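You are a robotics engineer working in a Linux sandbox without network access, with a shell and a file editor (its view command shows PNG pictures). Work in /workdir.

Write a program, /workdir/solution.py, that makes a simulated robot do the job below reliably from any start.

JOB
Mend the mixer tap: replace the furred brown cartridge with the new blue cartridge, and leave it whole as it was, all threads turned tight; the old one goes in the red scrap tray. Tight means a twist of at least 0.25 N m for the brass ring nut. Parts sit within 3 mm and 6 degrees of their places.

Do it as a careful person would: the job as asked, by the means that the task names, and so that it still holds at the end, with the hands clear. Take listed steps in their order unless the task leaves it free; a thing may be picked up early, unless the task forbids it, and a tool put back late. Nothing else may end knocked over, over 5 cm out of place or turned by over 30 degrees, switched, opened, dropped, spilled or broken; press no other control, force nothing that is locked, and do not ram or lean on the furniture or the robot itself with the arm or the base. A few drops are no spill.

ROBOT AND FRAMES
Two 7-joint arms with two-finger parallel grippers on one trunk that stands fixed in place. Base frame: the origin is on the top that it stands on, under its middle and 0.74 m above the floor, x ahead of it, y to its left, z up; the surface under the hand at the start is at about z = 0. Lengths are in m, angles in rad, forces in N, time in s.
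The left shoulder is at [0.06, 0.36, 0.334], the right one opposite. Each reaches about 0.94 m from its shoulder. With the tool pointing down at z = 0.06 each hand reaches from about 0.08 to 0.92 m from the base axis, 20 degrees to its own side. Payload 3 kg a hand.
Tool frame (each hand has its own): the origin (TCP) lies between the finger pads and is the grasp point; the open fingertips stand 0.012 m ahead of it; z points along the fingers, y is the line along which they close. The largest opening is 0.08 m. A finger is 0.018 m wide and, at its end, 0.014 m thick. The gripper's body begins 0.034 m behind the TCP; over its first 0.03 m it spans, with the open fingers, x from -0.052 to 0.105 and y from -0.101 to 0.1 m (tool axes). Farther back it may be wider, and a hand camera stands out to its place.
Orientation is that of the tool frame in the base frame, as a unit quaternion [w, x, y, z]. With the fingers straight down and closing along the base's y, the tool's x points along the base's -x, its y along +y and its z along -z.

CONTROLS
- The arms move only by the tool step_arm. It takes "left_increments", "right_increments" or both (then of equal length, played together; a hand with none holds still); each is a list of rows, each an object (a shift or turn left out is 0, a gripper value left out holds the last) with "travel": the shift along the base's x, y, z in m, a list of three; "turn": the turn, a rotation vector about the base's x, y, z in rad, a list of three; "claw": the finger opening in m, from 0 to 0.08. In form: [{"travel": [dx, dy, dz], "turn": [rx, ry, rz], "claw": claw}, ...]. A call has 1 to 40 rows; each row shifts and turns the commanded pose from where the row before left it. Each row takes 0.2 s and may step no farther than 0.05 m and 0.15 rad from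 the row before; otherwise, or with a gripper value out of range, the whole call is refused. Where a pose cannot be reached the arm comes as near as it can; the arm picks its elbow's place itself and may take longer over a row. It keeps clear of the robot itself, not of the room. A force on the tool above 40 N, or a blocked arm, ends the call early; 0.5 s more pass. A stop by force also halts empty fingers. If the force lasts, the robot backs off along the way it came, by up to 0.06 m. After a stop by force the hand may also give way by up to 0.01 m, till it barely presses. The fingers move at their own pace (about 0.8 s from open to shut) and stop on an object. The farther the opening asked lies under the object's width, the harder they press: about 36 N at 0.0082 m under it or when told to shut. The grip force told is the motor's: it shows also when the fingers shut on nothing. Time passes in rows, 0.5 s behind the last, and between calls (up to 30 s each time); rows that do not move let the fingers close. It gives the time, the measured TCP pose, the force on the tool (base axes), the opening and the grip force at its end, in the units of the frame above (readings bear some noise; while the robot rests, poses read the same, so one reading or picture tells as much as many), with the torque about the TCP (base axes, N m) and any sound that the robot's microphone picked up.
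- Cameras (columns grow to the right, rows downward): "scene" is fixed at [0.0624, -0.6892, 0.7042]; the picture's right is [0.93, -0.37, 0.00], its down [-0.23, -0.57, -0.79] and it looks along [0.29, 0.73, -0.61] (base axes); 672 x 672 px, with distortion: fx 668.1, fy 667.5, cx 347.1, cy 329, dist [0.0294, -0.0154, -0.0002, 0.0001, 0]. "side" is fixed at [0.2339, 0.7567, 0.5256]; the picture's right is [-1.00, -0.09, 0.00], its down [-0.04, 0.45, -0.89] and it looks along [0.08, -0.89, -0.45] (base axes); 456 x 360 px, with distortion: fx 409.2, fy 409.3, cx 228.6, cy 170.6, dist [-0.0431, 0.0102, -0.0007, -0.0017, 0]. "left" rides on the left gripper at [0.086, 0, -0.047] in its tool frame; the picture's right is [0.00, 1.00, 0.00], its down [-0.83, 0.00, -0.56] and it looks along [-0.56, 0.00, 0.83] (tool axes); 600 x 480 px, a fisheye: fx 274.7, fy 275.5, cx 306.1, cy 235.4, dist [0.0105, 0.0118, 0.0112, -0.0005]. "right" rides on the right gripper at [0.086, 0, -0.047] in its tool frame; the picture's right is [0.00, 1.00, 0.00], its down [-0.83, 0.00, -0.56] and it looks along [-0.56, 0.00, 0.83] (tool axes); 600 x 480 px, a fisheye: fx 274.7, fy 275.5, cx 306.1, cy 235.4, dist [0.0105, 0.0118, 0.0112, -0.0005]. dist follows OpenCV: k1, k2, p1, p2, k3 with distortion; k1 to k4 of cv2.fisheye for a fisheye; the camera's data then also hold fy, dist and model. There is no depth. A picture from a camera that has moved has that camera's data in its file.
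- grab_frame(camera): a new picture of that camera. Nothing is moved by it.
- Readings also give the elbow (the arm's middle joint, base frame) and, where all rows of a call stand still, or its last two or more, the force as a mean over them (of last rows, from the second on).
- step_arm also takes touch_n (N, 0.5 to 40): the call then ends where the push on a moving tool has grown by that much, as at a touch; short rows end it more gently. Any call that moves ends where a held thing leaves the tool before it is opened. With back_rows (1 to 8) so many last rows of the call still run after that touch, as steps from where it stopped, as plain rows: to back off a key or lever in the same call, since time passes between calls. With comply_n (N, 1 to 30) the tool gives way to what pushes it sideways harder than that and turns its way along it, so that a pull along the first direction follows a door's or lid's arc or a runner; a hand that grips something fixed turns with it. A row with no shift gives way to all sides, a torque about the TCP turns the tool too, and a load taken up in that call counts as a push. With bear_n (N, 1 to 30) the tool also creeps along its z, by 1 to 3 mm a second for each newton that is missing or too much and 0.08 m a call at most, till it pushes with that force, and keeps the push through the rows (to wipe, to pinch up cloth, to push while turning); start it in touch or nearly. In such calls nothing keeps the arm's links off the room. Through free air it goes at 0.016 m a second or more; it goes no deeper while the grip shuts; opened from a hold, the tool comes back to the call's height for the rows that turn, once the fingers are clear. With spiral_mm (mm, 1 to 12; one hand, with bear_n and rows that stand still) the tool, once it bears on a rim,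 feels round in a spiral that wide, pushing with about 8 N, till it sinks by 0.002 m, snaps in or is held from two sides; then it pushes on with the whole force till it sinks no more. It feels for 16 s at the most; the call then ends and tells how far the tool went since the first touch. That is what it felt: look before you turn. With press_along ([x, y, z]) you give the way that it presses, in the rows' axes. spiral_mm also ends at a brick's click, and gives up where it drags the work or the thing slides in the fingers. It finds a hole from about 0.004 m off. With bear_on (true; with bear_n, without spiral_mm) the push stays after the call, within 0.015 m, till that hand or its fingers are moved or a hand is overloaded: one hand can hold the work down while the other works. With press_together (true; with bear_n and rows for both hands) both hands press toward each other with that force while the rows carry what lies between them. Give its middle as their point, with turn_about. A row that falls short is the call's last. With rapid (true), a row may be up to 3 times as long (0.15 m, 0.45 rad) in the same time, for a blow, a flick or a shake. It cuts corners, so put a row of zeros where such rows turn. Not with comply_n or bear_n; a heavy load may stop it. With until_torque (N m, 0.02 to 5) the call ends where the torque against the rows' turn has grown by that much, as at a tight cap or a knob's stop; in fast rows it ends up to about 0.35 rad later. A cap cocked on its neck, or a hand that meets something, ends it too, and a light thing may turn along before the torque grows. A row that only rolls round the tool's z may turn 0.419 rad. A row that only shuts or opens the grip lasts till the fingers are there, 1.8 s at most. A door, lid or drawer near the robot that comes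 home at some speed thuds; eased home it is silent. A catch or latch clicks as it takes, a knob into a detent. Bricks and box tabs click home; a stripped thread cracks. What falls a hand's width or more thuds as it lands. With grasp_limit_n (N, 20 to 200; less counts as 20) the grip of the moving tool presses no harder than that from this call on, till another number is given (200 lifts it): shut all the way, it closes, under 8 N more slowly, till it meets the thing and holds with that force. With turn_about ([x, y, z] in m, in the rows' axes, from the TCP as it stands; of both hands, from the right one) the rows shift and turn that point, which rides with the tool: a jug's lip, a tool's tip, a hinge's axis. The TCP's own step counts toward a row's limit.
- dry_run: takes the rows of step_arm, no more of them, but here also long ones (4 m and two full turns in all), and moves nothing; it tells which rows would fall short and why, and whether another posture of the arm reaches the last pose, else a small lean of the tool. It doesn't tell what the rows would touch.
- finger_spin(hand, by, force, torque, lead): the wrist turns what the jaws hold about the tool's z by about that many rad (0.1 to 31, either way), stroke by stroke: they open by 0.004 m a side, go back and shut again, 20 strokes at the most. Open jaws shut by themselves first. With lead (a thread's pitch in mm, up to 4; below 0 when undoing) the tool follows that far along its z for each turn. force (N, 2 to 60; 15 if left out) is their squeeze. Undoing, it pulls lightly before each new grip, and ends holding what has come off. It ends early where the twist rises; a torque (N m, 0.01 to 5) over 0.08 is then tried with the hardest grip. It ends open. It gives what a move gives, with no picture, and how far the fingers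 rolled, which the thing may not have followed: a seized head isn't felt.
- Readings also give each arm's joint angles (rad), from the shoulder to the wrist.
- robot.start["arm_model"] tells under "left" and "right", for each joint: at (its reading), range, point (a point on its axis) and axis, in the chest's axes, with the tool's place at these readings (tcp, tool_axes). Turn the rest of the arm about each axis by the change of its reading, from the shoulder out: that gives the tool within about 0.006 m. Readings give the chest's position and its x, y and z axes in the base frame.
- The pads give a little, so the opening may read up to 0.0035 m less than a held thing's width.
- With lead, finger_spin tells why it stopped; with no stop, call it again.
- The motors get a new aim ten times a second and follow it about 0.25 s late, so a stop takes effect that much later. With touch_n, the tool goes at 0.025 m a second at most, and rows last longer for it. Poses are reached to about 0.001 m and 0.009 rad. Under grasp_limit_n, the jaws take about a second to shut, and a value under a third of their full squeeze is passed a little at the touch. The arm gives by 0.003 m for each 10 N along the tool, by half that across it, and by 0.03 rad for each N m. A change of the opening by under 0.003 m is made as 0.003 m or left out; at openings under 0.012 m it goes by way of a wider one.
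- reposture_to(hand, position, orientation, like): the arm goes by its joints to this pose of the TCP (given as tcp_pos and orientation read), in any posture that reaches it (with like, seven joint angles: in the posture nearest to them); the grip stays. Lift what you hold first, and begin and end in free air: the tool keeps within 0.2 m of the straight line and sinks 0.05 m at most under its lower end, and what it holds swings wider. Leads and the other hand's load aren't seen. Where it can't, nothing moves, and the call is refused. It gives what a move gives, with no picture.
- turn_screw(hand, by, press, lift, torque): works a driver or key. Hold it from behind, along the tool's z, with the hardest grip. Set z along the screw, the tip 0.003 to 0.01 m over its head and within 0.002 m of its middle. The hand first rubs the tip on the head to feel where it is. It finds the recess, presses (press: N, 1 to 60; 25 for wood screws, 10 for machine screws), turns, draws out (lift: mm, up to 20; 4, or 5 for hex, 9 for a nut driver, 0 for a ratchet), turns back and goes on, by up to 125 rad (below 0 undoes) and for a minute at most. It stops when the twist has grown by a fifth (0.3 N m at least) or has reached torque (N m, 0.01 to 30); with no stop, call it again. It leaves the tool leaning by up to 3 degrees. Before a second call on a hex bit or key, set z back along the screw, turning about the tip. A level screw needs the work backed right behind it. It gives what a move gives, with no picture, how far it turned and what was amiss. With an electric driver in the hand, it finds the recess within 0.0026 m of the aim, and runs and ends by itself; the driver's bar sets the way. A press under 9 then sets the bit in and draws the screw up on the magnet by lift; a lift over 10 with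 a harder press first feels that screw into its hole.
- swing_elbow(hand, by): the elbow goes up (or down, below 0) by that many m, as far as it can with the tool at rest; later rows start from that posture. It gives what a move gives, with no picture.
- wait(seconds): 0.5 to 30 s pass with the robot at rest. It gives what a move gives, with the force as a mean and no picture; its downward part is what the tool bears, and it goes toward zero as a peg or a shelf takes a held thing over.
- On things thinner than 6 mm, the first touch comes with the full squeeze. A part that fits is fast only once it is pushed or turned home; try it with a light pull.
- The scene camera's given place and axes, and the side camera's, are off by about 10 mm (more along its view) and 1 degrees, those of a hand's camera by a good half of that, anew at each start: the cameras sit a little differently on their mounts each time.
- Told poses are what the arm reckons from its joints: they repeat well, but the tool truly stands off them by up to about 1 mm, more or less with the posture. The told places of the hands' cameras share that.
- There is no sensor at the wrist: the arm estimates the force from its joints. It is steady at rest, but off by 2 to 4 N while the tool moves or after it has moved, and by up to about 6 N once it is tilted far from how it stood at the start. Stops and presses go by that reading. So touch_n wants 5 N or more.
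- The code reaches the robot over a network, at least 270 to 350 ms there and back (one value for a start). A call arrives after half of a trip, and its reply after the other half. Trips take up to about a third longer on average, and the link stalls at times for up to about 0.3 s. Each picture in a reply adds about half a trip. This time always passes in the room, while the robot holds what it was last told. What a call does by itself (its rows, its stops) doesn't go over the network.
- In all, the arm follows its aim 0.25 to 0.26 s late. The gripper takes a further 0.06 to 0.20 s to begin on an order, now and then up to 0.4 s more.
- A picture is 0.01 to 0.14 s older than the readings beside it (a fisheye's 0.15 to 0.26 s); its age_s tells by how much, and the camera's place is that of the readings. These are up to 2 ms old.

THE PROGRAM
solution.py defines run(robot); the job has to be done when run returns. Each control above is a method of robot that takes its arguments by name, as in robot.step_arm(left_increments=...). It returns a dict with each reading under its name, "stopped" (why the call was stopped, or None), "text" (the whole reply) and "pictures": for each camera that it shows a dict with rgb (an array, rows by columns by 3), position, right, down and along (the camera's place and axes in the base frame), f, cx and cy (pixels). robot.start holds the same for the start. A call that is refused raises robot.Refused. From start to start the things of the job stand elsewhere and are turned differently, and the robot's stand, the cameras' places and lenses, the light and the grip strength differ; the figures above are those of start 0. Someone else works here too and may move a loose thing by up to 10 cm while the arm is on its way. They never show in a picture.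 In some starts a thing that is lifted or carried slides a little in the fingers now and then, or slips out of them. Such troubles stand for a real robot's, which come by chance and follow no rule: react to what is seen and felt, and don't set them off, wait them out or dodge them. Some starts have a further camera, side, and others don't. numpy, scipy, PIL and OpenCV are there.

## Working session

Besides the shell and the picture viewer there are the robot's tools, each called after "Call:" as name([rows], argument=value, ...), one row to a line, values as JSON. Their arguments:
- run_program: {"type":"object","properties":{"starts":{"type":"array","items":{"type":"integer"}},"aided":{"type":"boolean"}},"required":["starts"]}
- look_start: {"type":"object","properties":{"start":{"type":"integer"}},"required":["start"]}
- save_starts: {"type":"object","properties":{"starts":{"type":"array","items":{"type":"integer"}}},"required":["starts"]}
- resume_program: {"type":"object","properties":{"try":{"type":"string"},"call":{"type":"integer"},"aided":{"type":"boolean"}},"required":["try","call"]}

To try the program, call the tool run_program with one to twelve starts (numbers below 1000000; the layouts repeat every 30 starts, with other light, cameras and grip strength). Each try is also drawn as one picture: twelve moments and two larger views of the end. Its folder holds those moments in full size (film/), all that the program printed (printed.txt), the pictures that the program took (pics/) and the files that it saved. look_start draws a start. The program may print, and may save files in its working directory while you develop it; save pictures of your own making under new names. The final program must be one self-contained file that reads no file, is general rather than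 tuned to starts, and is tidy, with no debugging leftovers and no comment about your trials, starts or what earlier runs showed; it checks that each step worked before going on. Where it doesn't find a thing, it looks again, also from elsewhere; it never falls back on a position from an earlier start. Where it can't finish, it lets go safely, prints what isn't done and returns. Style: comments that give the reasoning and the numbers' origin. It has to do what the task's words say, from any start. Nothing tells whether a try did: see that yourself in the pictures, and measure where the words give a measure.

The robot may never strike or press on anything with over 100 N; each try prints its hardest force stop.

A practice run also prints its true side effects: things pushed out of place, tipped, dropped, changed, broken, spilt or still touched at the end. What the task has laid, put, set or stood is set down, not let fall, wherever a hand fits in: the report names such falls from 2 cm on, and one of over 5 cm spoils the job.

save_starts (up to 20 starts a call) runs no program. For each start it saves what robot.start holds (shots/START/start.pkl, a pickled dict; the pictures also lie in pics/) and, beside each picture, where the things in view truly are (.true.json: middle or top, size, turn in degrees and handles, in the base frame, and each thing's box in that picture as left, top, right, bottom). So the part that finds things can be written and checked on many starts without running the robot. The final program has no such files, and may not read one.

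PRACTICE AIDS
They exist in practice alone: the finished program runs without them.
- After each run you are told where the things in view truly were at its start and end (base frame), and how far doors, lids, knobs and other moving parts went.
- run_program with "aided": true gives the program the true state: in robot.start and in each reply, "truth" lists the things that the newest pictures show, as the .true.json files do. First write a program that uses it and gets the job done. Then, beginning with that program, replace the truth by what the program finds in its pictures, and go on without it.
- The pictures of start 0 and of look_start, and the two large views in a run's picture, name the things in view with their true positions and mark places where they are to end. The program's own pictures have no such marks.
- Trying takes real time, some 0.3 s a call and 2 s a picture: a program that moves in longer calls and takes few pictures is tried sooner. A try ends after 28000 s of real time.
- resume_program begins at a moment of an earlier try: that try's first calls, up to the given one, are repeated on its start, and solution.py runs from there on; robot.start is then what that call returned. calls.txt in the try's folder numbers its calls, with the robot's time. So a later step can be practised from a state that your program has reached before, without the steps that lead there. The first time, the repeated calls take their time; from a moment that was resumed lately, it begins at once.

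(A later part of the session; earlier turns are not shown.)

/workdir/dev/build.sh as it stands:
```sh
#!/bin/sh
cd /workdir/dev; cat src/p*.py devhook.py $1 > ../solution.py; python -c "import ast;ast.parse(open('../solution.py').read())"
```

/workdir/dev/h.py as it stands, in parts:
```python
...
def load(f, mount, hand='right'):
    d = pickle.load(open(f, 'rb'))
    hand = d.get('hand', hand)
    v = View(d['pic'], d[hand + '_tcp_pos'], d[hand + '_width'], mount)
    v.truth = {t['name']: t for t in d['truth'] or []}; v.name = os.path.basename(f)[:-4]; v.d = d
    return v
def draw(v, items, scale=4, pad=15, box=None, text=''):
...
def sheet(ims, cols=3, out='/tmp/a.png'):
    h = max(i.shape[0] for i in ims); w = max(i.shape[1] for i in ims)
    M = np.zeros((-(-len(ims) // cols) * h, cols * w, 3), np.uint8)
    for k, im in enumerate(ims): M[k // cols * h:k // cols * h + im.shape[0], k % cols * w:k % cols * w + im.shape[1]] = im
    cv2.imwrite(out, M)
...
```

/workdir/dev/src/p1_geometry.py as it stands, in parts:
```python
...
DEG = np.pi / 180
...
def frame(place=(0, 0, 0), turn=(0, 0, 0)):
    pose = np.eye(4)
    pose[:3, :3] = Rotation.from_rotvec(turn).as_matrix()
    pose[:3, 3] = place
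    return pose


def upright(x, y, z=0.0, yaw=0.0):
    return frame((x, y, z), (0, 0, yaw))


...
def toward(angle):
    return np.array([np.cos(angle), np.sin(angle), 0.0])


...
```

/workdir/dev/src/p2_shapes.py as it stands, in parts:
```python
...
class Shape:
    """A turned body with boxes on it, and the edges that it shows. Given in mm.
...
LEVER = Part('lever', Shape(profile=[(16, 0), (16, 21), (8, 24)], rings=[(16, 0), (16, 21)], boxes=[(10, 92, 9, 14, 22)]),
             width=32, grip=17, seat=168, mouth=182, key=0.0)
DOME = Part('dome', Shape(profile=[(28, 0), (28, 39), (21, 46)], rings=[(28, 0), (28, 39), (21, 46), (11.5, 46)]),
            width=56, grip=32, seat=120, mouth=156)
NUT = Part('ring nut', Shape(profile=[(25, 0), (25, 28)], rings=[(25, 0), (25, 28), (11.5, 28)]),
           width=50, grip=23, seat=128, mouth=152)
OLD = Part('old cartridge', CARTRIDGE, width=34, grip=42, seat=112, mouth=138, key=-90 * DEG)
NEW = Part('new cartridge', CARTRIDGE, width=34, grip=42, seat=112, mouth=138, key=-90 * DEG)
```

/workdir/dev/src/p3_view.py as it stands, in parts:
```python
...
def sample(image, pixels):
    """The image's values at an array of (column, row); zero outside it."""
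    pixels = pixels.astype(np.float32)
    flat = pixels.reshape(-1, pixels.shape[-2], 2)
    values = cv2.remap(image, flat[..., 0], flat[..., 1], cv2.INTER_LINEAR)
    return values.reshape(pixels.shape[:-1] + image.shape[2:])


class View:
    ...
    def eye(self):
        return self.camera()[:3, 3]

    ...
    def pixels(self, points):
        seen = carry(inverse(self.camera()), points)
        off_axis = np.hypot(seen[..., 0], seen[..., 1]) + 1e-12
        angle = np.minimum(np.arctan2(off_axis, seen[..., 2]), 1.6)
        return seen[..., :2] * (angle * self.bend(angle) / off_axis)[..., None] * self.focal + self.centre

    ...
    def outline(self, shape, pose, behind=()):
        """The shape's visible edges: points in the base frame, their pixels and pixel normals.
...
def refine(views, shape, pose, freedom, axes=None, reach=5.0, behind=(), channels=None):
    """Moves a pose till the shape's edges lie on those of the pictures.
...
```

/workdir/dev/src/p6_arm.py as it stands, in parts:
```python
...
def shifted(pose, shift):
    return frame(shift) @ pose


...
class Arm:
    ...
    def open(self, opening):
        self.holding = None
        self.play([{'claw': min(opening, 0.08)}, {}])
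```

```bash
cd /workdir/runs; for s in 4 7 0; do echo == $s; tail -9 018_start$s/log.txt | cut -c1-260; done; echo; sed -n 38,56p 018_start2/log.txt | cut -c1-260; echo;  sed -n 38,52p 018_start0/log.txt | cut -c1-200; cat > /tmp/m2.py <<'E'
import sys; sys.path.insert(0,'/workdir/dev')
from h import *
ims=[]
for pat in sys.argv[2:]:
  for f in sorted(glob.glob('/workdir/runs/'+pat+'*.pkl')):
    d = pickle.load(open(f,'rb')); im = d['pic']['rgb'][:,:,::-1].copy()
    cv2.putText(im, f.split('/')[-2]+' '+os.path.basename(f)[:-4], (3,14),0,0.5,(0,255,255),1); ims.append(im)
sheet(ims,int(sys.argv[1]))
E
python /tmp/m2.py 3 018_start2/011 018_start4/041 018_start0/041 018_start3/019 018_start3/021 018_start3/022
```

```text
== 4
[444.8] r p=[0.3701 0.0655 0.2023] yaw=-79.7 lean=[-1.  -0.2] F=[1.4 1.4 1.4] Tz=0.05 w=0.0314 g=36 j7=-0.72 
[447.4] r p=[0.3704 0.0657 0.1864] yaw=-79.7 lean=[-1.  -0.2] F=[-1.4 -0.9  2.9] Tz=-0.18 w=0.0314 g=36 j7=-0.69 stopped in row 8 (right hand): the force on the tool changed by as much as was asked; the commanded pose now lies on the row's line, as far along a
[448.9] r p=[0.3704 0.0654 0.1865] yaw=-79.7 lean=[-1.  -0.2] F=[-1.1  1.   2.5] Tz=0.05 w=0.0314 g=36 j7=-0.69 stopped in row 2 (right hand): the force on the tool changed by as much as was asked; the commanded pose now lies on the row's line, as far along as
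# foot lever 0.00150000861369598
[451.1] r p=[0.3701 0.0658 0.1848] yaw=-79.7 lean=[-0.9 -0.4] F=[-4.3 -6.6 23.1] Tz=0.13 w=0.0314 g=36 j7=-0.69 heard: snap
# foot lever -0.00019985648096085273 heard: snap
[453.1] r p=[0.37   0.0658 0.1847] yaw=-79.7 lean=[-1.  -0.2] F=[ 1.7 -0.6  3.1] Tz=0.16 w=0.0543 g=0 j7=-0.69 heard: pop
[454.4] r p=[0.3701 0.0649 0.2263] yaw=-79.8 lean=[-0.9 -0.3] F=[0.2 0.7 0.6] Tz=-0.17 w=0.0543 g=0 j7=-0.74 
[456.3] r p=[0.3698 0.0651 0.3267] yaw=-79.3 lean=[-1.  -0.2] F=[ 1.4  0.6 -1.4] Tz=-0.25 w=0.0543 g=0 j7=-0.83 
== 7
[458.5] r p=[0.2944 0.0317 0.2019] yaw=-80.1 lean=[-0.9  0. ] F=[-1.  -1.9  0. ] Tz=0.09 w=0.0314 g=37 j7=-0.74 
[461.1] r p=[0.2935 0.0327 0.1857] yaw=-80.1 lean=[-0.8 -0.1] F=[-0.4 -3.9  0.5] Tz=0.08 w=0.0314 g=37 j7=-0.71 stopped in row 8 (right hand): the force on the tool changed by as much as was asked; the commanded pose now lies on the row's line, as far along as
[462.6] r p=[0.2935 0.0325 0.1857] yaw=-80.1 lean=[-0.8 -0.1] F=[-0.2 -3.6 -0.5] Tz=-0.06 w=0.0314 g=38 j7=-0.71 stopped in row 2 (right hand): the force on the tool changed by as much as was asked; the commanded pose now lies on the row's line, as far along a
# foot lever 0.0007001083498760496
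[464.8] r p=[0.2933 0.0326 0.1846] yaw=-80.1 lean=[-0.8 -0.1] F=[ -8.  -12.5  23.8] Tz=-0.08 w=0.0314 g=37 j7=-0.71 heard: snap
# foot lever -0.000399891650123968 heard: snap
[467.3] r p=[0.2933 0.0326 0.1846] yaw=-80.1 lean=[-0.8 -0.1] F=[ 0.5 -4.1 -0.9] Tz=-0.01 w=0.0544 g=0 j7=-0.71 heard: pop
[468.5] r p=[0.2938 0.0314 0.2255] yaw=-80.1 lean=[-0.8 -0.1] F=[-0.5 -3.7 -0.7] Tz=-0.20 w=0.0544 g=0 j7=-0.77 
[470.5] r p=[0.2932 0.0317 0.3258] yaw=-80.1 lean=[-0.8 -0.1] F=[-1.6 -2.2 -1.5] Tz=-0.02 w=0.0544 g=0 j7=-0.83 
== 0
[444.6] r p=[0.2744 0.0218 0.2022] yaw=-116.1 lean=[-0.7  0.4] F=[-0.4  0.  -0.2] Tz=0.21 w=0.0313 g=36 j7=-0.16 
[447.1] r p=[0.275  0.0215 0.1866] yaw=-116.1 lean=[-0.6  0.6] F=[-0.9 -0.5  1.5] Tz=0.09 w=0.0313 g=36 j7=-0.14 stopped in row 8 (right hand): the force on the tool changed by as much as was asked; the commanded pose now lies on the row's line, as far along a
[448.5] r p=[0.275  0.0215 0.1866] yaw=-116.1 lean=[-0.6  0.6] F=[-1.5 -1.   1.4] Tz=0.08 w=0.0313 g=36 j7=-0.14 stopped in row 2 (right hand): the force on the tool changed by as much as was asked; the commanded pose now lies on the row's line, as far along a
# foot lever 0.00160023844000301
[450.7] r p=[0.2751 0.0212 0.1848] yaw=-116.2 lean=[-0.6  0.3] F=[-5.7 -8.6 24.5] Tz=0.08 w=0.0313 g=36 j7=-0.13 heard: snap
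# foot lever -0.0001997146941221939 heard: snap
[452.5] r p=[0.2751 0.0212 0.1848] yaw=-116.2 lean=[-0.7  0.5] F=[-0.6  0.2  1.6] Tz=0.10 w=0.0543 g=0 j7=-0.13 
[453.7] r p=[0.2746 0.0216 0.2272] yaw=-116.2 lean=[-1.   0.5] F=[-0.7 -0.5 -0.1] Tz=0.10 w=0.0543 g=0 j7=-0.19 
[455.6] r p=[0.2745 0.0212 0.3269] yaw=-116.2 lean=[-1.   0.5] F=[ 1.  -0.5 -0.7] Tz=0.23 w=0.0543 g=0 j7=-0.25 

[83.2] r p=[0.3292 0.1291 0.1521] yaw=177.5 lean=[0.  0.1] F=[-1.5  1.6  1.5] Tz=-0.08 w=0.0562 g=35 j7=1.19 
[86.2] r p=[0.3297 0.1291 0.1929] yaw=177.5 lean=[0.  0.1] F=[-0.2 -0.4 -1.3] Tz=0.00 w=0.0562 g=34 j7=1.17 heard: pop
[87.8] r p=[0.3293 0.1284 0.2502] yaw=177.5 lean=[0.  0.1] F=[ 0.5  0.5 -0.9] Tz=-0.09 w=0.0562 g=35 j7=1.14 
[93.7] r p=[ 0.5201 -0.2299  0.0566] yaw=179.5 lean=[0.  0.1] F=[-1.2 -0.5  0.6] Tz=-0.03 w=0.0562 g=35 j7=0.18 
[96.2] r p=[ 0.5196 -0.2297  0.032 ] yaw=-179.9 lean=[-0.   0.1] F=[-0.3 -0.1  1.6] Tz=0.07 w=0.0562 g=35 j7=0.16 stopped in row 8 (right hand): the force on the tool changed by as much as was asked; the commanded pose now lies on the row's line, as far along 
[97.5] r p=[ 0.5197 -0.2298  0.032 ] yaw=-179.9 lean=[-0.   0.1] F=[ 0.1 -0.7  0.1] Tz=-0.01 w=0.0562 g=35 j7=0.16 stopped in row 2 (right hand): the force on the tool changed by as much as was asked; the commanded pose now lies on the row's line, as far along
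[98.9] r p=[ 0.5197 -0.2297  0.032 ] yaw=-179.9 lean=[-0.   0.1] F=[ 0.1 -0.4  0. ] Tz=0.04 w=0.0781 g=0 j7=0.16 
[100.3] r p=[ 0.5197 -0.2304  0.0818] yaw=-179.9 lean=[-0.   0.1] F=[-0.3 -0.3 -0.9] Tz=-0.21 w=0.0781 g=0 j7=0.19 
[102.7] r p=[ 0.5195 -0.2302  0.2504] yaw=-179.9 lean=[-0.   0.1] F=[ 0.2  0.7 -1.5] Tz=-0.10 w=0.0781 g=0 j7=0.29 
[106.3] r p=[0.3295 0.1302 0.2024] yaw=178.1 lean=[-0.  -0.3] F=[-1.2 -1.   1.2] Tz=-0.05 w=0.0722 g=0 j7=1.16 heard: thud
[108.1] r p=[0.3298 0.13   0.1869] yaw=178.1 lean=[-0.  -0.2] F=[-1.  -0.3  0.9] Tz=-0.04 w=0.0722 g=0 j7=1.17 
[109.1] r p=[0.3297 0.13   0.187 ] yaw=178.1 lean=[-0.  -0.3] F=[-1.  -0.5  0.8] Tz=-0.05 w=0.0722 g=0 j7=1.17 
[110.2] r p=[0.3293 0.1295 0.1869] yaw=177.9 lean=[0.1 0.5] F=[-0.1 -0.5  1.1] Tz=0.10 w=0.0722 g=0 j7=1.16 
[112.8] r p=[0.329  0.1292 0.1523] yaw=177.9 lean=[0.  0.5] F=[0.1 0.1 1.6] Tz=0.08 w=0.0722 g=0 j7=1.16 
[114.7] r p=[0.3291 0.1292 0.1521] yaw=178.3 lean=[0.1 0.5] F=[-0.2 -1.6  1. ] Tz=0.25 w=0.0499 g=35 j7=1.16 
[116.6] r p=[0.3291 0.1292 0.1522] yaw=178.4 lean=[0.  0.5] F=[ 0.8  0.8 -3.3] Tz=0.25 w=0.0499 g=35 j7=1.16 
[119.6] r p=[0.3303 0.1298 0.1531] yaw=34.8 lean=[ 0.  -0.1] F=[ 3.5 -0.1 -2.4] Tz=-0.10 w=0.0499 g=35 j7=-2.36 
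[122.3] r p=[0.3301 0.1297 0.1517] yaw=34.6 lean=[ 0.  -0.1] F=[ 0.3 -0.4  0.8] Tz=-0.16 w=0.0617 g=0 j7=-2.35 
[125.4] r p=[0.3297 0.1296 0.1529] yaw=177.8 lean=[0.2 0.2] F=[-0.5 -0.3  0.6] Tz=0.14 w=0.0617 g=0 j7=1.18 

[75.9] r p=[0.275  0.0219 0.1869] yaw=153.7 lean=[0.  0.1] F=[ 0.8 -0.3  0.4] Tz=0.07 w=0.0782 g=0 j7=1.45 
[78.5] r p=[0.2753 0.022  0.1518] yaw=153.7 lean=[0.  0.1] F=[-1.3 -1.1  0.5] Tz=-0.01 w=0.0782 g=0 j7=1.52 
[80.4] r p=[0.2751 0.0218 0.1516] yaw=153.7 lean=[0.  0.1] F=[-0.9 -0.1  1.2] Tz=-0.03 w=0.0559 g=36 j7=1.52 heard: pop
[83.4] r p=[0.2755 0.0218 0.1929] yaw=153.7 lean=[0.  0.1] F=[-1.1 -0.4 -0.1] Tz=0.06 w=0.0559 g=36 j7=1.44 
[84.8] r p=[0.2751 0.021  0.2495] yaw=153.8 lean=[0.  0.1] F=[-1.6 -1.6 -0.1] Tz=0.10 w=0.0559 g=36 j7=1.37 
[90.0] r p=[ 0.4002 -0.2893  0.056 ] yaw=-179.9 lean=[-0.3 -0.3] F=[ 0.  -0.7 -0.5] Tz=0.14 w=0.0559 g=36 j7=0.23 
[92.5] r p=[ 0.4002 -0.2897  0.0315] yaw=-180.0 lean=[-0.2 -0.2] F=[-0.3 -0.7  1.4] Tz=0.14 w=0.0559 g=36 j7=0.17 stopped in row 8 (right hand): the force on the tool changed by as much as was asked; 
[93.7] r p=[ 0.4002 -0.2896  0.0315] yaw=-180.0 lean=[-0.2 -0.2] F=[-0.9 -1.8  0.2] Tz=0.10 w=0.0559 g=36 j7=0.17 stopped in row 2 (right hand): the force on the tool changed by as much as was asked; 
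[95.3] r p=[ 0.4001 -0.2896  0.0313] yaw=-179.9 lean=[-0.2 -0.2] F=[-0.1 -1.6  0.3] Tz=0.13 w=0.0777 g=0 j7=0.17 
[96.5] r p=[ 0.3999 -0.289   0.0816] yaw=-179.9 lean=[-0.2 -0.3] F=[-0.3  0.1  0.2] Tz=0.08 w=0.0777 g=0 j7=0.21 
[98.8] r p=[ 0.3992 -0.2894  0.2502] yaw=-179.9 lean=[-0.1 -0.3] F=[-0.3  0.6 -0.3] Tz=0.07 w=0.0777 g=0 j7=0.24 
[101.8] r p=[0.2749 0.0213 0.2022] yaw=177.8 lean=[0.1 0.1] F=[-0.5 -2.3  0.5] Tz=0.14 w=0.0718 g=0 j7=1.02 
[103.5] r p=[0.2754 0.0216 0.1869] yaw=177.4 lean=[0.1 0.1] F=[-0.2 -0.5  0.6] Tz=0.09 w=0.0718 g=0 j7=1.04 
[106.1] r p=[0.2761 0.0217 0.1518] yaw=177.3 lean=[0.1 0.1] F=[ 0.1 -1.9  0.2] Tz=0.09 w=0.0718 g=0 j7=1.11 
[108.0] r p=[0.2757 0.021  0.1519] yaw=177.3 lean=[0.  0.1] F=[ 1.1 -2.4  0.5] Tz=0.18 w=0.0499 g=37 j7=1.11 
```

View /tmp/a.png

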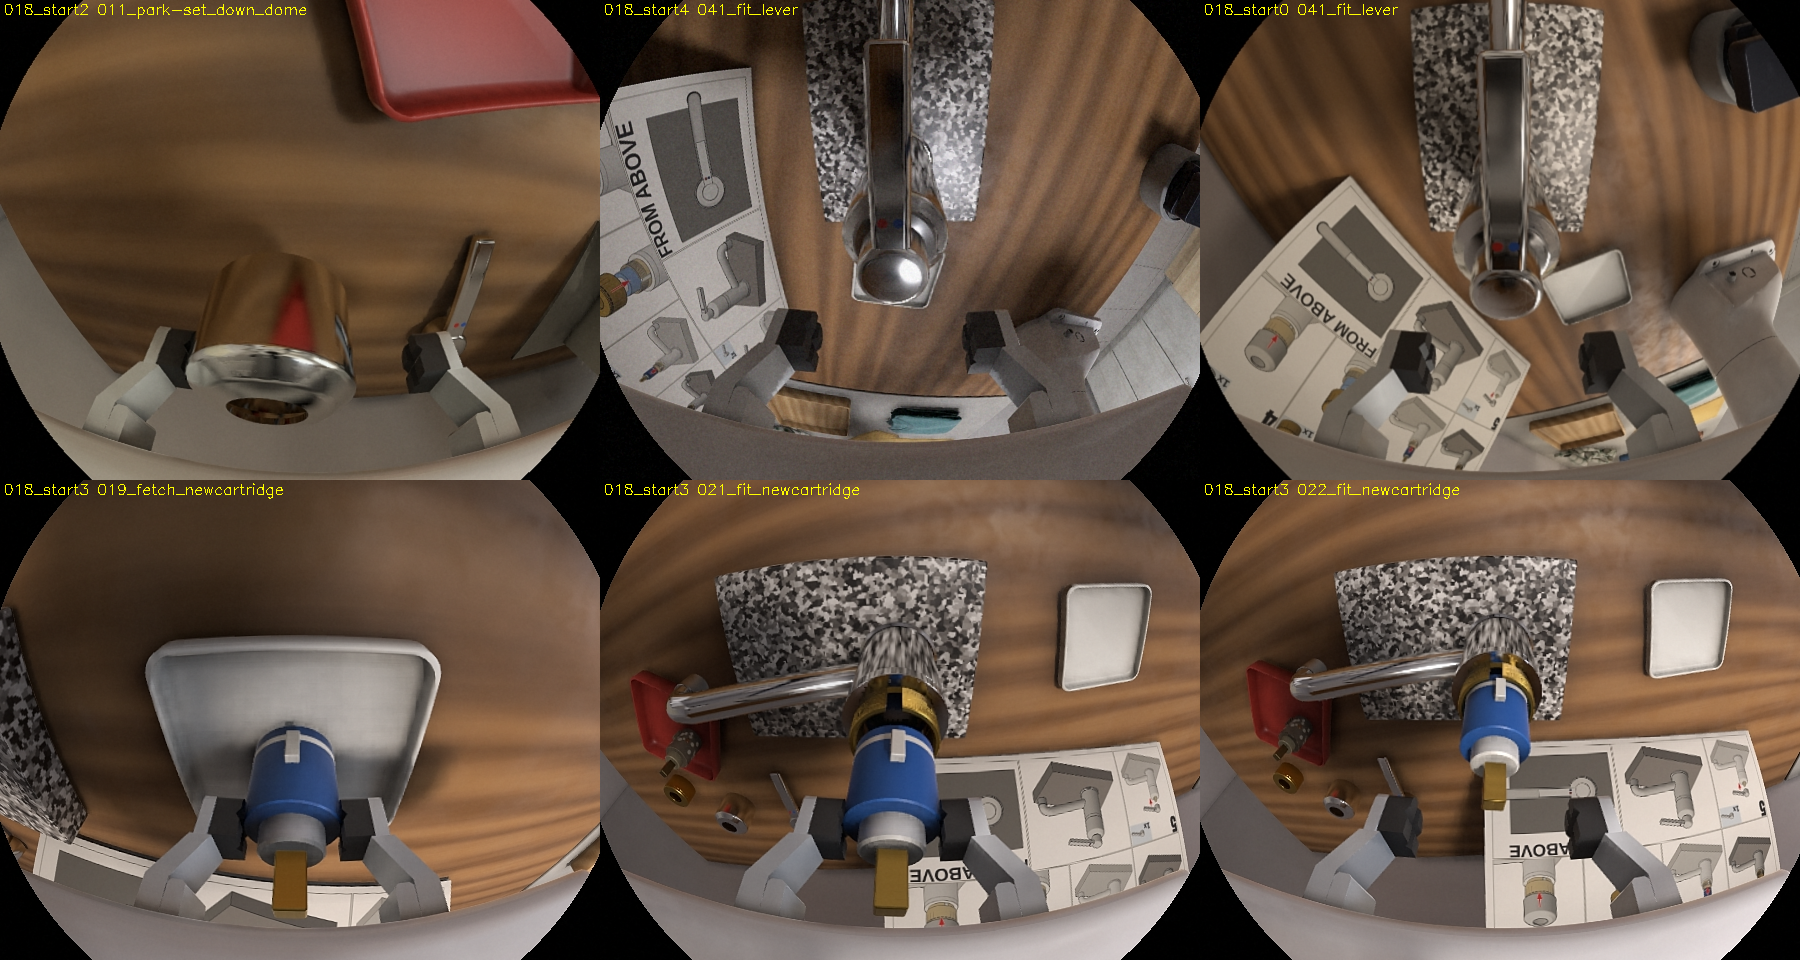

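```bash
cd /workdir/runs; tail -6 018_start5/log.txt | cut -c1-420; head -4 018_start5/log.txt | cut -c1-200; python - <<'E'
import pickle,glob
for s in (5,0,2):
    d=pickle.load(open(sorted(glob.glob(f'018_start{s}/01*.pkl'))[-1],'rb'))
    print({k:v for k,v in d.items() if k.startswith('left') or 'elbow' in k})
E
ls 018_start5/film; grep -n "out of reach" -A0 018_start5/calls.txt | head; tail -3 018_start5/calls.txt | cut -c1-300
```

```text
[237.0] r p=[ 0.3539 -0.2048  0.0931] yaw=-152.5 lean=[-9.3 17.5] F=[-1.5  0.  -1.6] Tz=0.02 w=0.0558 g=0 j7=0.02 
[239.3] r p=[ 0.3535 -0.2046  0.2502] yaw=-152.4 lean=[-9.1 17.3] F=[ 0.2  1.2 -2.3] Tz=-0.03 w=0.0558 g=0 j7=-0.04 
[242.9] r p=[0.2548 0.2405 0.2496] yaw=-178.1 lean=[-0.6  1.5] F=[ 0.   0.1 -1.9] Tz=0.02 w=0.0558 g=0 j7=1.35 right hand out of reach, approached as far as the arm can: row 13 (row 13: the arm would meet the other arm; short by 0.035 m and 0.035 rad)
[245.1] r p=[0.2549 0.2404 0.2496] yaw=-177.9 lean=[-0.5  1.5] F=[-0.1 -0.1 -1.8] Tz=0.02 w=0.0798 g=0 j7=1.35 
[246.2] r p=[0.2549 0.2404 0.2496] yaw=-177.9 lean=[-0.5  1.5] F=[-0.1 -0.1 -1.8] Tz=0.03 w=0.0798 g=0 j7=1.35 
[247.4] r p=[0.2549 0.2404 0.2496] yaw=-177.9 lean=[-0.5  1.5] F=[-0.1  0.1 -1.8] Tz=0.02 w=0.0798 g=0 j7=1.35 right hand out of reach, approached as far as the arm can: row 1 (row 1: the arm would meet the other arm; short by 0.01 m and 0.052 rad)
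[0.0] r p=[ 0.4693 -0.1199  0.3482] yaw=-180.0 lean=[0.1 0.1] F=[0. 0. 0.] Tz=0.00 w=0.0800 g=0 j7=0.67 
[0.0] l p=[0.5261 0.3862 0.408 ] yaw=-179.9 lean=[-0.  0.] F=[0. 0. 0.] Tz=0.00 w=0.0800 g=0 j7=-0.05 
[3.9] l p=[0.2397 0.8795 0.4199] yaw=-154.2 lean=[0.1 0. ] F=[-2.1 -0.7  0.6] Tz=0.02 w=0.0800 g=0 j7=-0.76 
[5.0] r p=[ 0.4693 -0.1199  0.3481] yaw=-180.0 lean=[0.1 0.1] F=[-0.2  0.3 -0.3] Tz=-0.01 w=0.0800 g=0 j7=0.67 
{'left_tcp_pos': [0.2397, 0.8797, 0.4197], 'left_orientation': [0.0, -0.223, 0.975, 0.001], 'left_force': [-1.4, -0.6, 1.1], 'left_torque': [-0.03, -0.02, -0.11], 'left_width': 0.08, 'left_grip_force': 0.0, 'left_joint angles': [-0.457, -0.056, -0.761, 1.89, -0.042, 1.29, -0.756], 'left_elbow': [0.0721, 0.4301, 0.6531], 'right_elbow': [0.163, -0.2011, 0.6]}
{'left_tcp_pos': [0.2395, 0.8789, 0.4211], 'left_orientation': [0.001, -0.222, 0.975, -0.001], 'left_force': [0.5, 0.1, 0.3], 'left_mean force': [0.49, 0.09, 0.16], 'left_torque': [-0.09, 0.07, 0.23], 'left_width': 0.08, 'left_grip_force': 0.0, 'left_joint angles': [-0.309, -0.068, -0.904, 1.887, -0.052, 1.297, -0.749], 'left_elbow': [0.0681, 0.4309, 0.6529], 'right_elbow': [0.2571, -0.1629, 0.5048]}
{'left_tcp_pos': [0.2404, 0.8794, 0.4207], 'left_orientation': [0.0, -0.224, 0.975, 0.001], 'left_force': [-0.4, -1.2, -2.4], 'left_mean force': [-0.51, -1.25, -2.4], 'left_torque': [0.11, 0.1, -0.01], 'left_width': 0.0799, 'left_grip_force': 0.0, 'left_joint angles': [-0.419, -0.058, -0.798, 1.887, -0.044, 1.295, -0.752], 'left_elbow': [0.072, 0.4299, 0.653], 'right_elbow': [0.1029, -0.046, 0.414]}
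00_0s.png
01_17s.png
02_36s.png
03_54s.png
04_70s.png
05_88s.png
06_107s.png
07_128s.png
08_153s.png
09_182s.png
10_221s.png
11_248s.png
126 245.1 s step_arm
127 246.2 s step_arm
128 247.4 s step_arm
```

View /workdir/runs/018_start5/film.png

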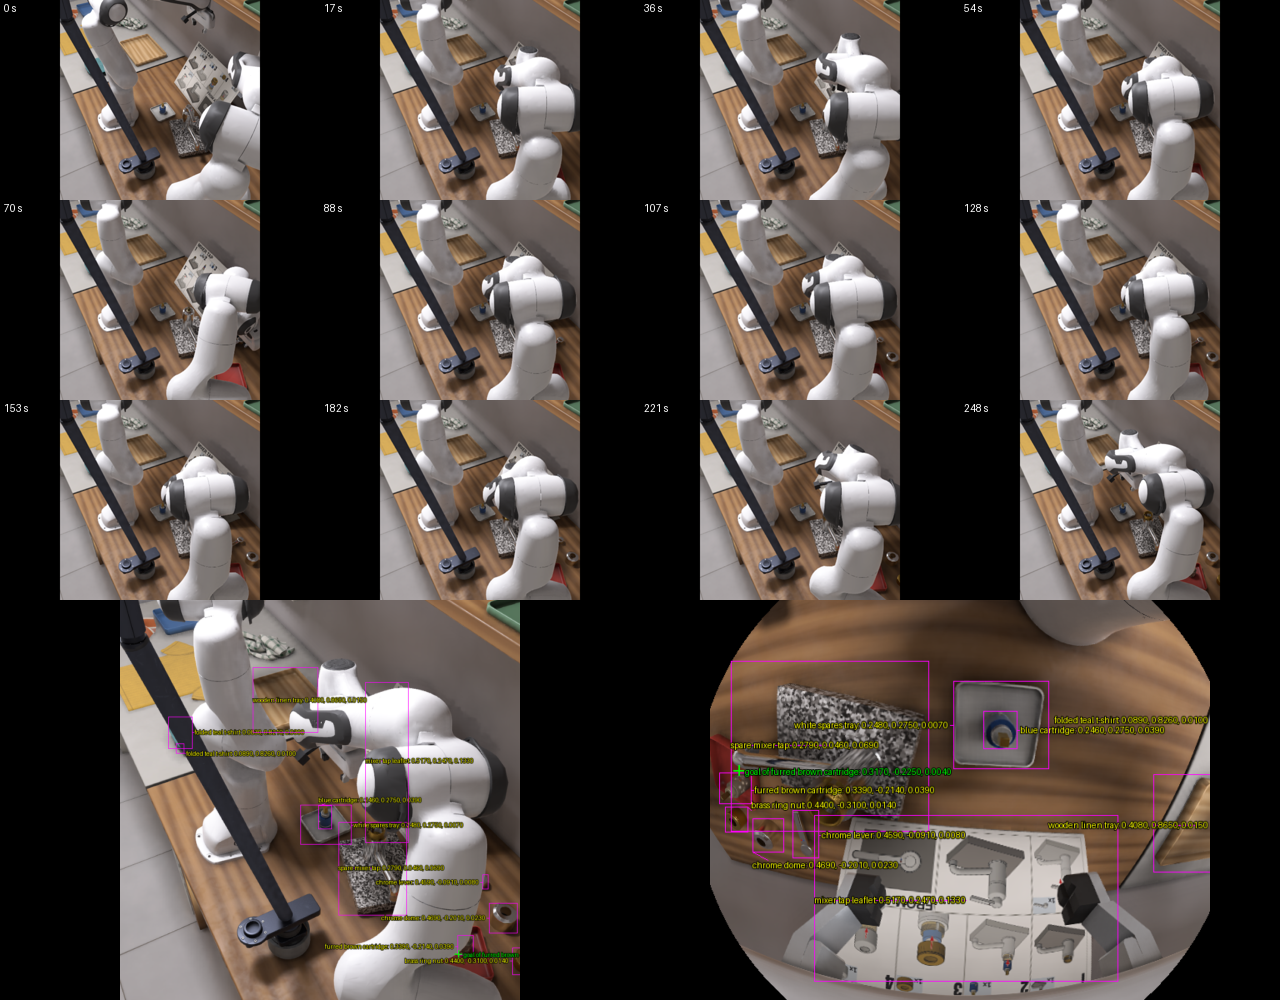

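```bash
cd /workdir/dev; cat >> h.py <<'E'
TN = {LEVER: 'chrome lever', DOME: 'chrome dome', NUT: 'brass ring nut', OLD: 'furred brown cartridge', NEW: 'blue cartridge'}
def ld(f):
    if not f.startswith('/'): f = sorted(glob.glob('/workdir/runs/' + f + '*.pkl'))[0]
    v = load(f, pickle.load(open(f, 'rb'))['mount']); v.name = f.split('/')[-2].replace('start', '') + ' ' + v.name[:3]; v.file = f
    return v
def true_pose(v, part):
    t = v.truth.get(TN[part])
    if t is None: return None
    c = np.array(t['centre']); yaw = t['yaw'] * DEG
    if part in (NEW, OLD):
        yaw -= np.pi / 2
        return upright(*(c - 0.0017 * toward(yaw))[:2], c[2] - 0.035, yaw)
    if part is LEVER:
        R = upright(0, 0, 0, yaw) @ frame(turn=(0, t['tilt'] * DEG, 0))
        return frame(c - R[:3, :3] @ np.array([0.038, 0, 0.012])) @ R
    return upright(*c[:2], c[2] - t['size'][2] / 2, yaw)
def crop(v, shape, pose, S=600, pad=15):
    allp = v.outline(shape, pose)[1]
    c = (allp.min(0) + allp.max(0)) / 2; r = (allp.max(0) - allp.min(0)).max() / 2 + pad
    k = S / (2 * r); M = np.array([[k, 0, S / 2 - k * c[0]], [0, k, S / 2 - k * c[1]]])
    return cv2.warpAffine(np.clip(v.rgb * min(2.5, 110 / v.rgb.mean()), 0, 255).astype(np.uint8)[:, :, ::-1], M, (S, S), flags=cv2.INTER_CUBIC)
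E
cat > /tmp/d1.py <<'E'
import sys; sys.path.insert(0,'/workdir/dev')
from h import *
ims=[]
for f,part in (('018_start0/018',NEW),('018_start0/021',NEW),('018_start0/024',NUT),('018_start0/027',NUT),('018_start0/031',DOME),('018_start0/034',DOME)):
    v=ld(f); p=true_pose(v,part)
    ims.append(draw(v,[(part.shape,p)]))
sheet(ims,3)
E
python /tmp/d1.py
```

```text
(no output)
```

View /tmp/a.png

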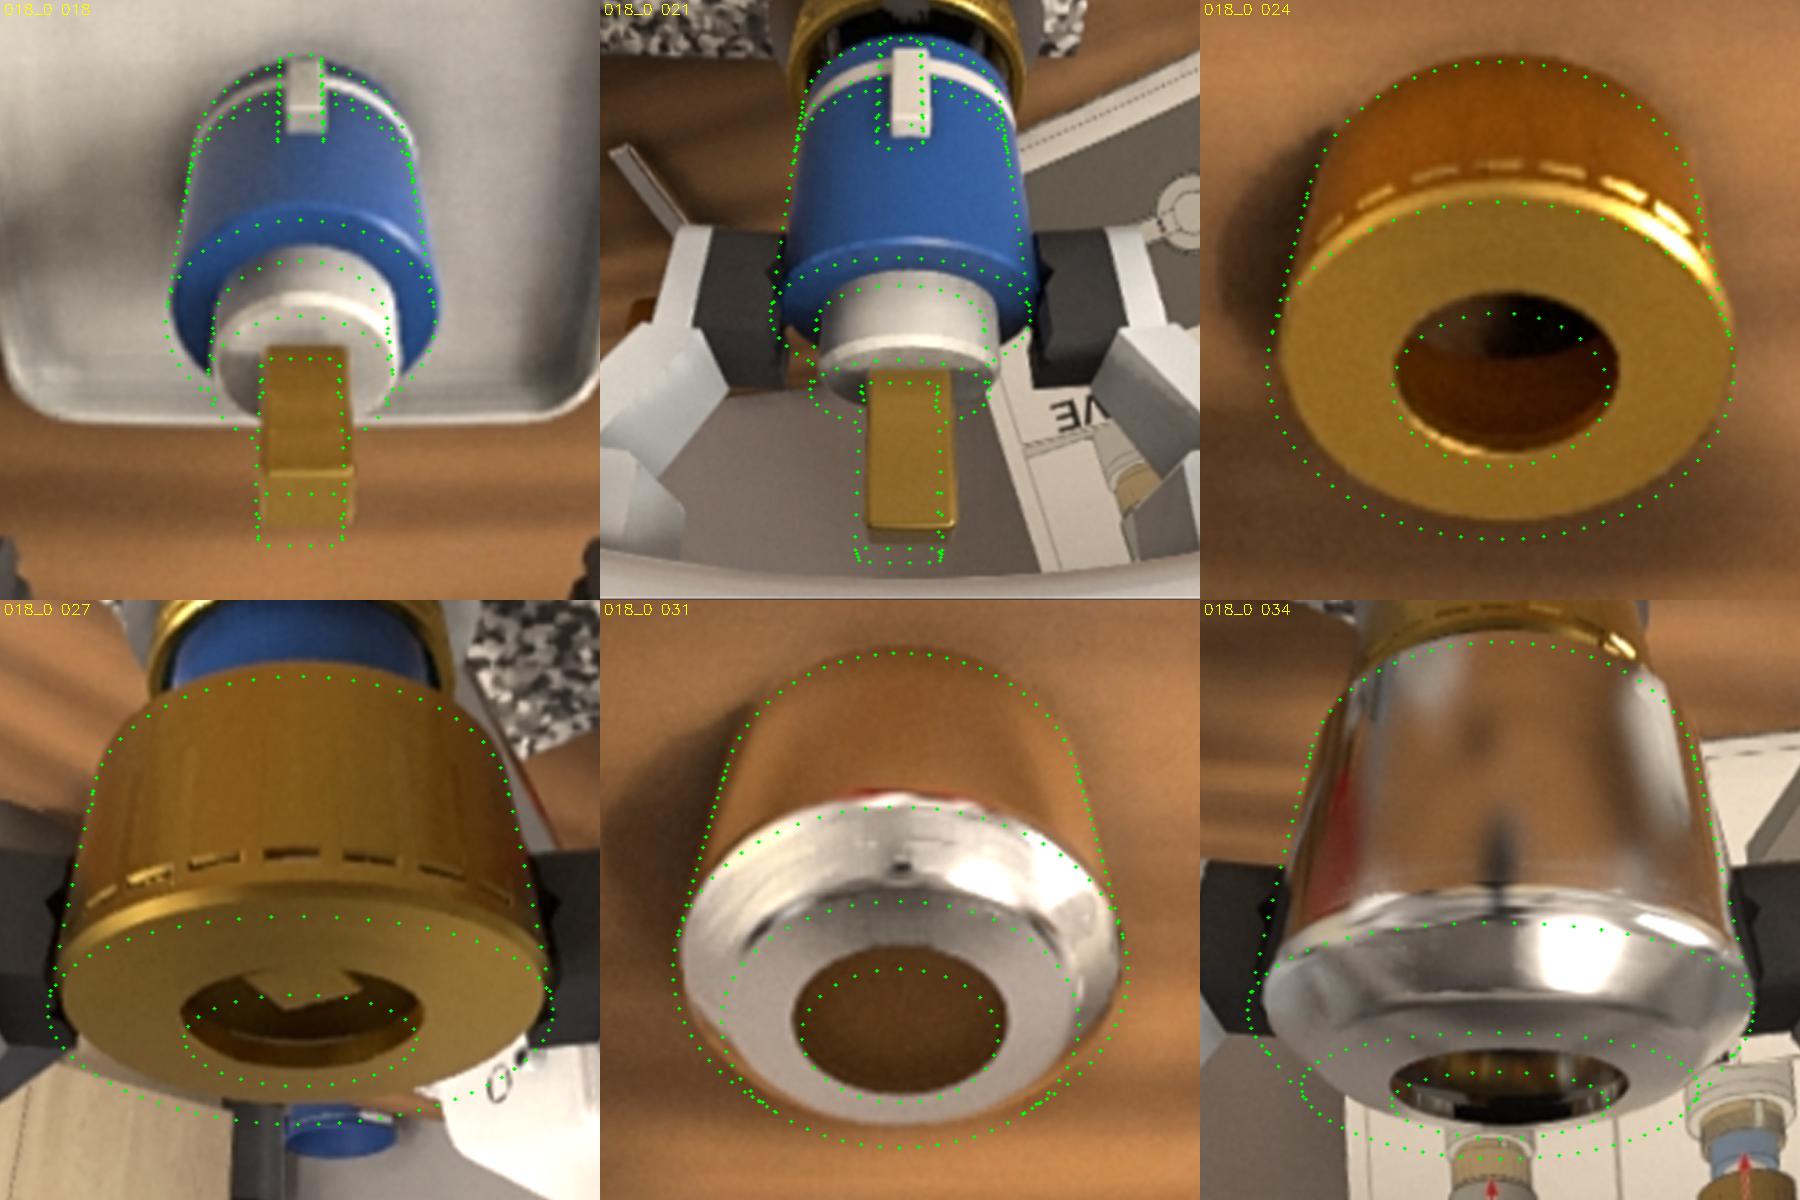

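```bash
cd /workdir/dev; cat > bundle.py <<'E'
from h import *
from scipy.spatial import cKDTree
import copy
def targets(v, shape, pose, width, behind=()):
    pts, px, nr = v.outline(shape, pose, behind)
    ok = sample(v.clear, px) > .99; pts, px, nr = pts[ok], px[ok], nr[ok]
    off = np.arange(-2 * width, 2 * width + .01, .25)
    ac = px[:, None] + off[:, None] * nr[:, None]
    st = sum(s * sample(v.contrast, ac + (.5 * s * nr + k * nr[:, ::-1] * (1, -1))[:, None]) for s in (-1, 1) for k in (-2, -1, 0, 1, 2)) / 5
    st = (st ** 2).sum(2); wt = st * np.exp(-.5 * (off / width) ** 2)
    k = wt.argmax(1)
    for _ in range(6):
        i = np.arange(len(k)); k = np.clip(k + np.sign(st[i, np.minimum(k + 1, len(off) - 1)] - st[i, np.maximum(k - 1, 0)]).astype(int) * (st[i, k] < np.maximum(st[i, np.minimum(k + 1, len(off) - 1)], st[i, np.maximum(k - 1, 0)])), 0, len(off) - 1)
    s = st[i, k]
    return pts, px, nr, off[k], s / (s + .03 ** 2)
def bundle(make, p0, items, fixed=(), widths=(3, 2, 1.5, 1.5, 1.2, 1.2), prior=0.5):
    """items: (view, pose, group). Every item has a free offset; returns dims and the offsets in the tool frame."""
    p = dict(p0); names = [k for k in p if k not in fixed]; poses = [it[1].copy() for it in items]
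    for width in widths:
        shape = make(p); alt = [make({**p, k: p[k] + .1}) for k in names]
        H = np.eye(len(names)) * .5; g = np.zeros(len(names)); res = []
        for n, (v, _, free) in enumerate(items):
            poses[n], _ = refine([v], shape, poses[n], free, axes=v.tool[:3, :3], reach=width * 1.5)
            pts, px, nr, off, w = targets(v, shape, poses[n], width)
            if len(pts) < 10: continue
            J = []
            for a in alt:
                _, q, m = v.outline(a, poses[n])
                d, j = cKDTree(np.c_[q, 6 * (m[:, 0] ** 2 - m[:, 1] ** 2), 12 * m[:, 0] * m[:, 1]]).query(np.c_[px, 6 * (nr[:, 0] ** 2 - nr[:, 1] ** 2), 12 * nr[:, 0] * nr[:, 1]])
                mm = m[j] * np.sign((m[j] * nr).sum(1))[:, None] + nr; mm /= np.linalg.norm(mm, axis=1, keepdims=True)
                dd = ((q[j] - px) * mm).sum(1) / .1
                J.append(np.where(abs(dd) < 5, dd, 0))
            J = np.array(J).T
            ax = v.tool[:3, :3]; mo = list(ax.T) + [np.cross(a, pts - poses[n][:3, 3]) for a in ax.T]
            K = np.column_stack([((v.pixels(pts + 1e-5 * m_) - px) * nr).sum(1) for m_ in mo]) * np.array(free) / 1e-5
            w = w / (1 + (off / width) ** 2) ** 2
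            A = np.linalg.inv((K.T * w) @ K + np.eye(6)); JK = (J.T * w) @ K
            H += (J.T * w) @ J - JK @ A @ JK.T; g += (J.T * w) @ off - JK @ A @ ((K.T * w) @ off); res.append(np.median(abs(off)))
        d = np.linalg.solve(H, g)
        for k, x in zip(names, np.clip(d, -1, 1)): p[k] += x
    print('res %.2f' % np.mean(res), {k: round(float(x), 1) for k, x in p.items()})
    return p, poses
def gather(part, pats, runs='018_start*'):
    out = []
    for pat in pats:
        for f in sorted(glob.glob(f'/workdir/runs/{runs}/*{pat}*.pkl')):
            v = ld(f); p = true_pose(v, part)
            if p is not None and v.truth[TN[part]]['tilt'] < 12: out.append((v, p))
    return out
E
cat > /tmp/b1.py <<'E'
import sys; sys.path.insert(0,'/workdir/dev')
from bundle import *
mk = lambda p: Shape(profile=[(p['r'],0),(p['r'],p['zs']),(p['rt'],28)], rings=[(p['r'],0),(p['rs'],p['zs']),(p['rt'],28),(p['h'],28)])
it = gather(NUT, ['fetch_ringnut','027_fit_ringnut'])
it = [(v, shifted(p, v.tool[:3,:3] @ (0.001,0,0.001)), (.003,.003,.003,0,0,0)) for v,p in it]
p, poses = bundle(mk, dict(r=25,zs=26.5,rs=24.8,rt=23.5,h=12.5), it, fixed=('r',))
by={}
for (v,_,_),q in zip(it,poses): by.setdefault(v.name[:-4],[]).append(((q-true_pose(v,NUT))[:3,3] @ v.tool[:3,:3]*1000).round(1))
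for k,x in by.items(): print(k,*x)
ims=[draw(it[i][0],[(mk(p),poses[i])]) for i in (0,1,len(it)-1)]
mk = lambda p: Shape(profile=[(p['r'],0),(p['r'],p['zs']),(p['rt'],46)], rings=[(p['r'],0),(p['rs'],p['zs']),(p['rt'],46),(p['h'],46)])
it = gather(DOME, ['fetch_dome','034_fit_dome'])
it = [(v, shifted(p, v.tool[:3,:3] @ (0.001,0,0.001)), (.003,.003,.003,0,0,0)) for v,p in it]
p, poses = bundle(mk, dict(r=28,zs=38,rs=27.9,rt=20,h=12.5), it, fixed=('r',))
by={}
for (v,_,_),q in zip(it,poses): by.setdefault(v.name[:-4],[]).append(((q-true_pose(v,DOME))[:3,3] @ v.tool[:3,:3]*1000).round(1))
for k,x in by.items(): print(k,*x)
ims+=[draw(it[i][0],[(mk(p),poses[i])]) for i in (0,1,len(it)-1)]
sheet(ims,3)
E
time python /tmp/b1.py
```

```text
res 0.28 {'r': 25.0, 'zs': 27.0, 'rs': 25.3, 'rt': 24.2, 'h': 12.1}
018_0 [-0.5  0.6  3. ] [0.1 0.4 2.8] [0.1 0.2 2.3]
018_1 [0.3 0.2 3.1] [0.8 0.2 2.7] [0.4 1.2 2.7]
018_10 [-0.6  1.3  2.5] [-0.5  1.   2. ] [-0.2  0.2  2. ]
018_11 [-0.3  0.   3.2] [-0.2 -0.3  3. ] [0.4 0.3 2.2]
018_2 [ 0.9 -0.1  2.8] [ 0.9 -0.3  2.4] [0.3 1.  2.8]
018_3 [0.1 0.5 2.1] [0.6 0.2 1.8] [ 2.8  0.3 -1.5]
018_4 [0.6 0.5 2.8] [0.9 0.1 2.2] [0.5 0.4 2.8]
018_6 [-0.1  0.3  1.9] [ 0.1 -0.1  1.7] [-0.1 -0.1  2. ]
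018_7 [ 0.8 -1.1  1.8] [ 0.9 -0.9  1.7] [ 0.2 -0.3  0.9]
018_8 [-0.7 -0.6  1.9] [ 0.1 -0.5  2.2]
018_9 [-0.4 -0.6  1.9] [ 0.  -0.5  1.7] [ 0.9 -0.3  2. ]
res 0.60 {'r': 28.0, 'zs': 37.6, 'rs': 27.3, 'rt': 20.1, 'h': 12.7}
018_0 [-0.1  0.   2.7] [0.3 0.3 2.5] [0.4 1.  2. ]
018_1 [ 0.6 -0.4  2.4] [ 1.3 -0.2  2.3] [0.8 0.6 2.2]
018_10 [0.4 0.7 2.2] [0.5 1.2 1.9] [0.2 0.6 2.2]
018_11 [-0.9 -0.9  2.8] [0.3 0.2 2.1] [0.6 0.  2.5]
018_4 [0.7 0.  2.5] [1.2 0.1 2.5] [1.4 0.2 2. ]
018_6 [0.7 0.3 1.9] [0.8 0.3 1.7] [0.8 0.  2.1]
018_7 [ 0.3 -0.6  2.7] [ 1.2 -1.2  1.7] [ 1.4 -0.7  1.9]
018_9 [ 0.1 -0.5  2.3] [ 1.  -0.8  1.6] [1.1 0.2 2.2]
real	0m11.480s
user	0m9.835s
sys	0m0.953s
```

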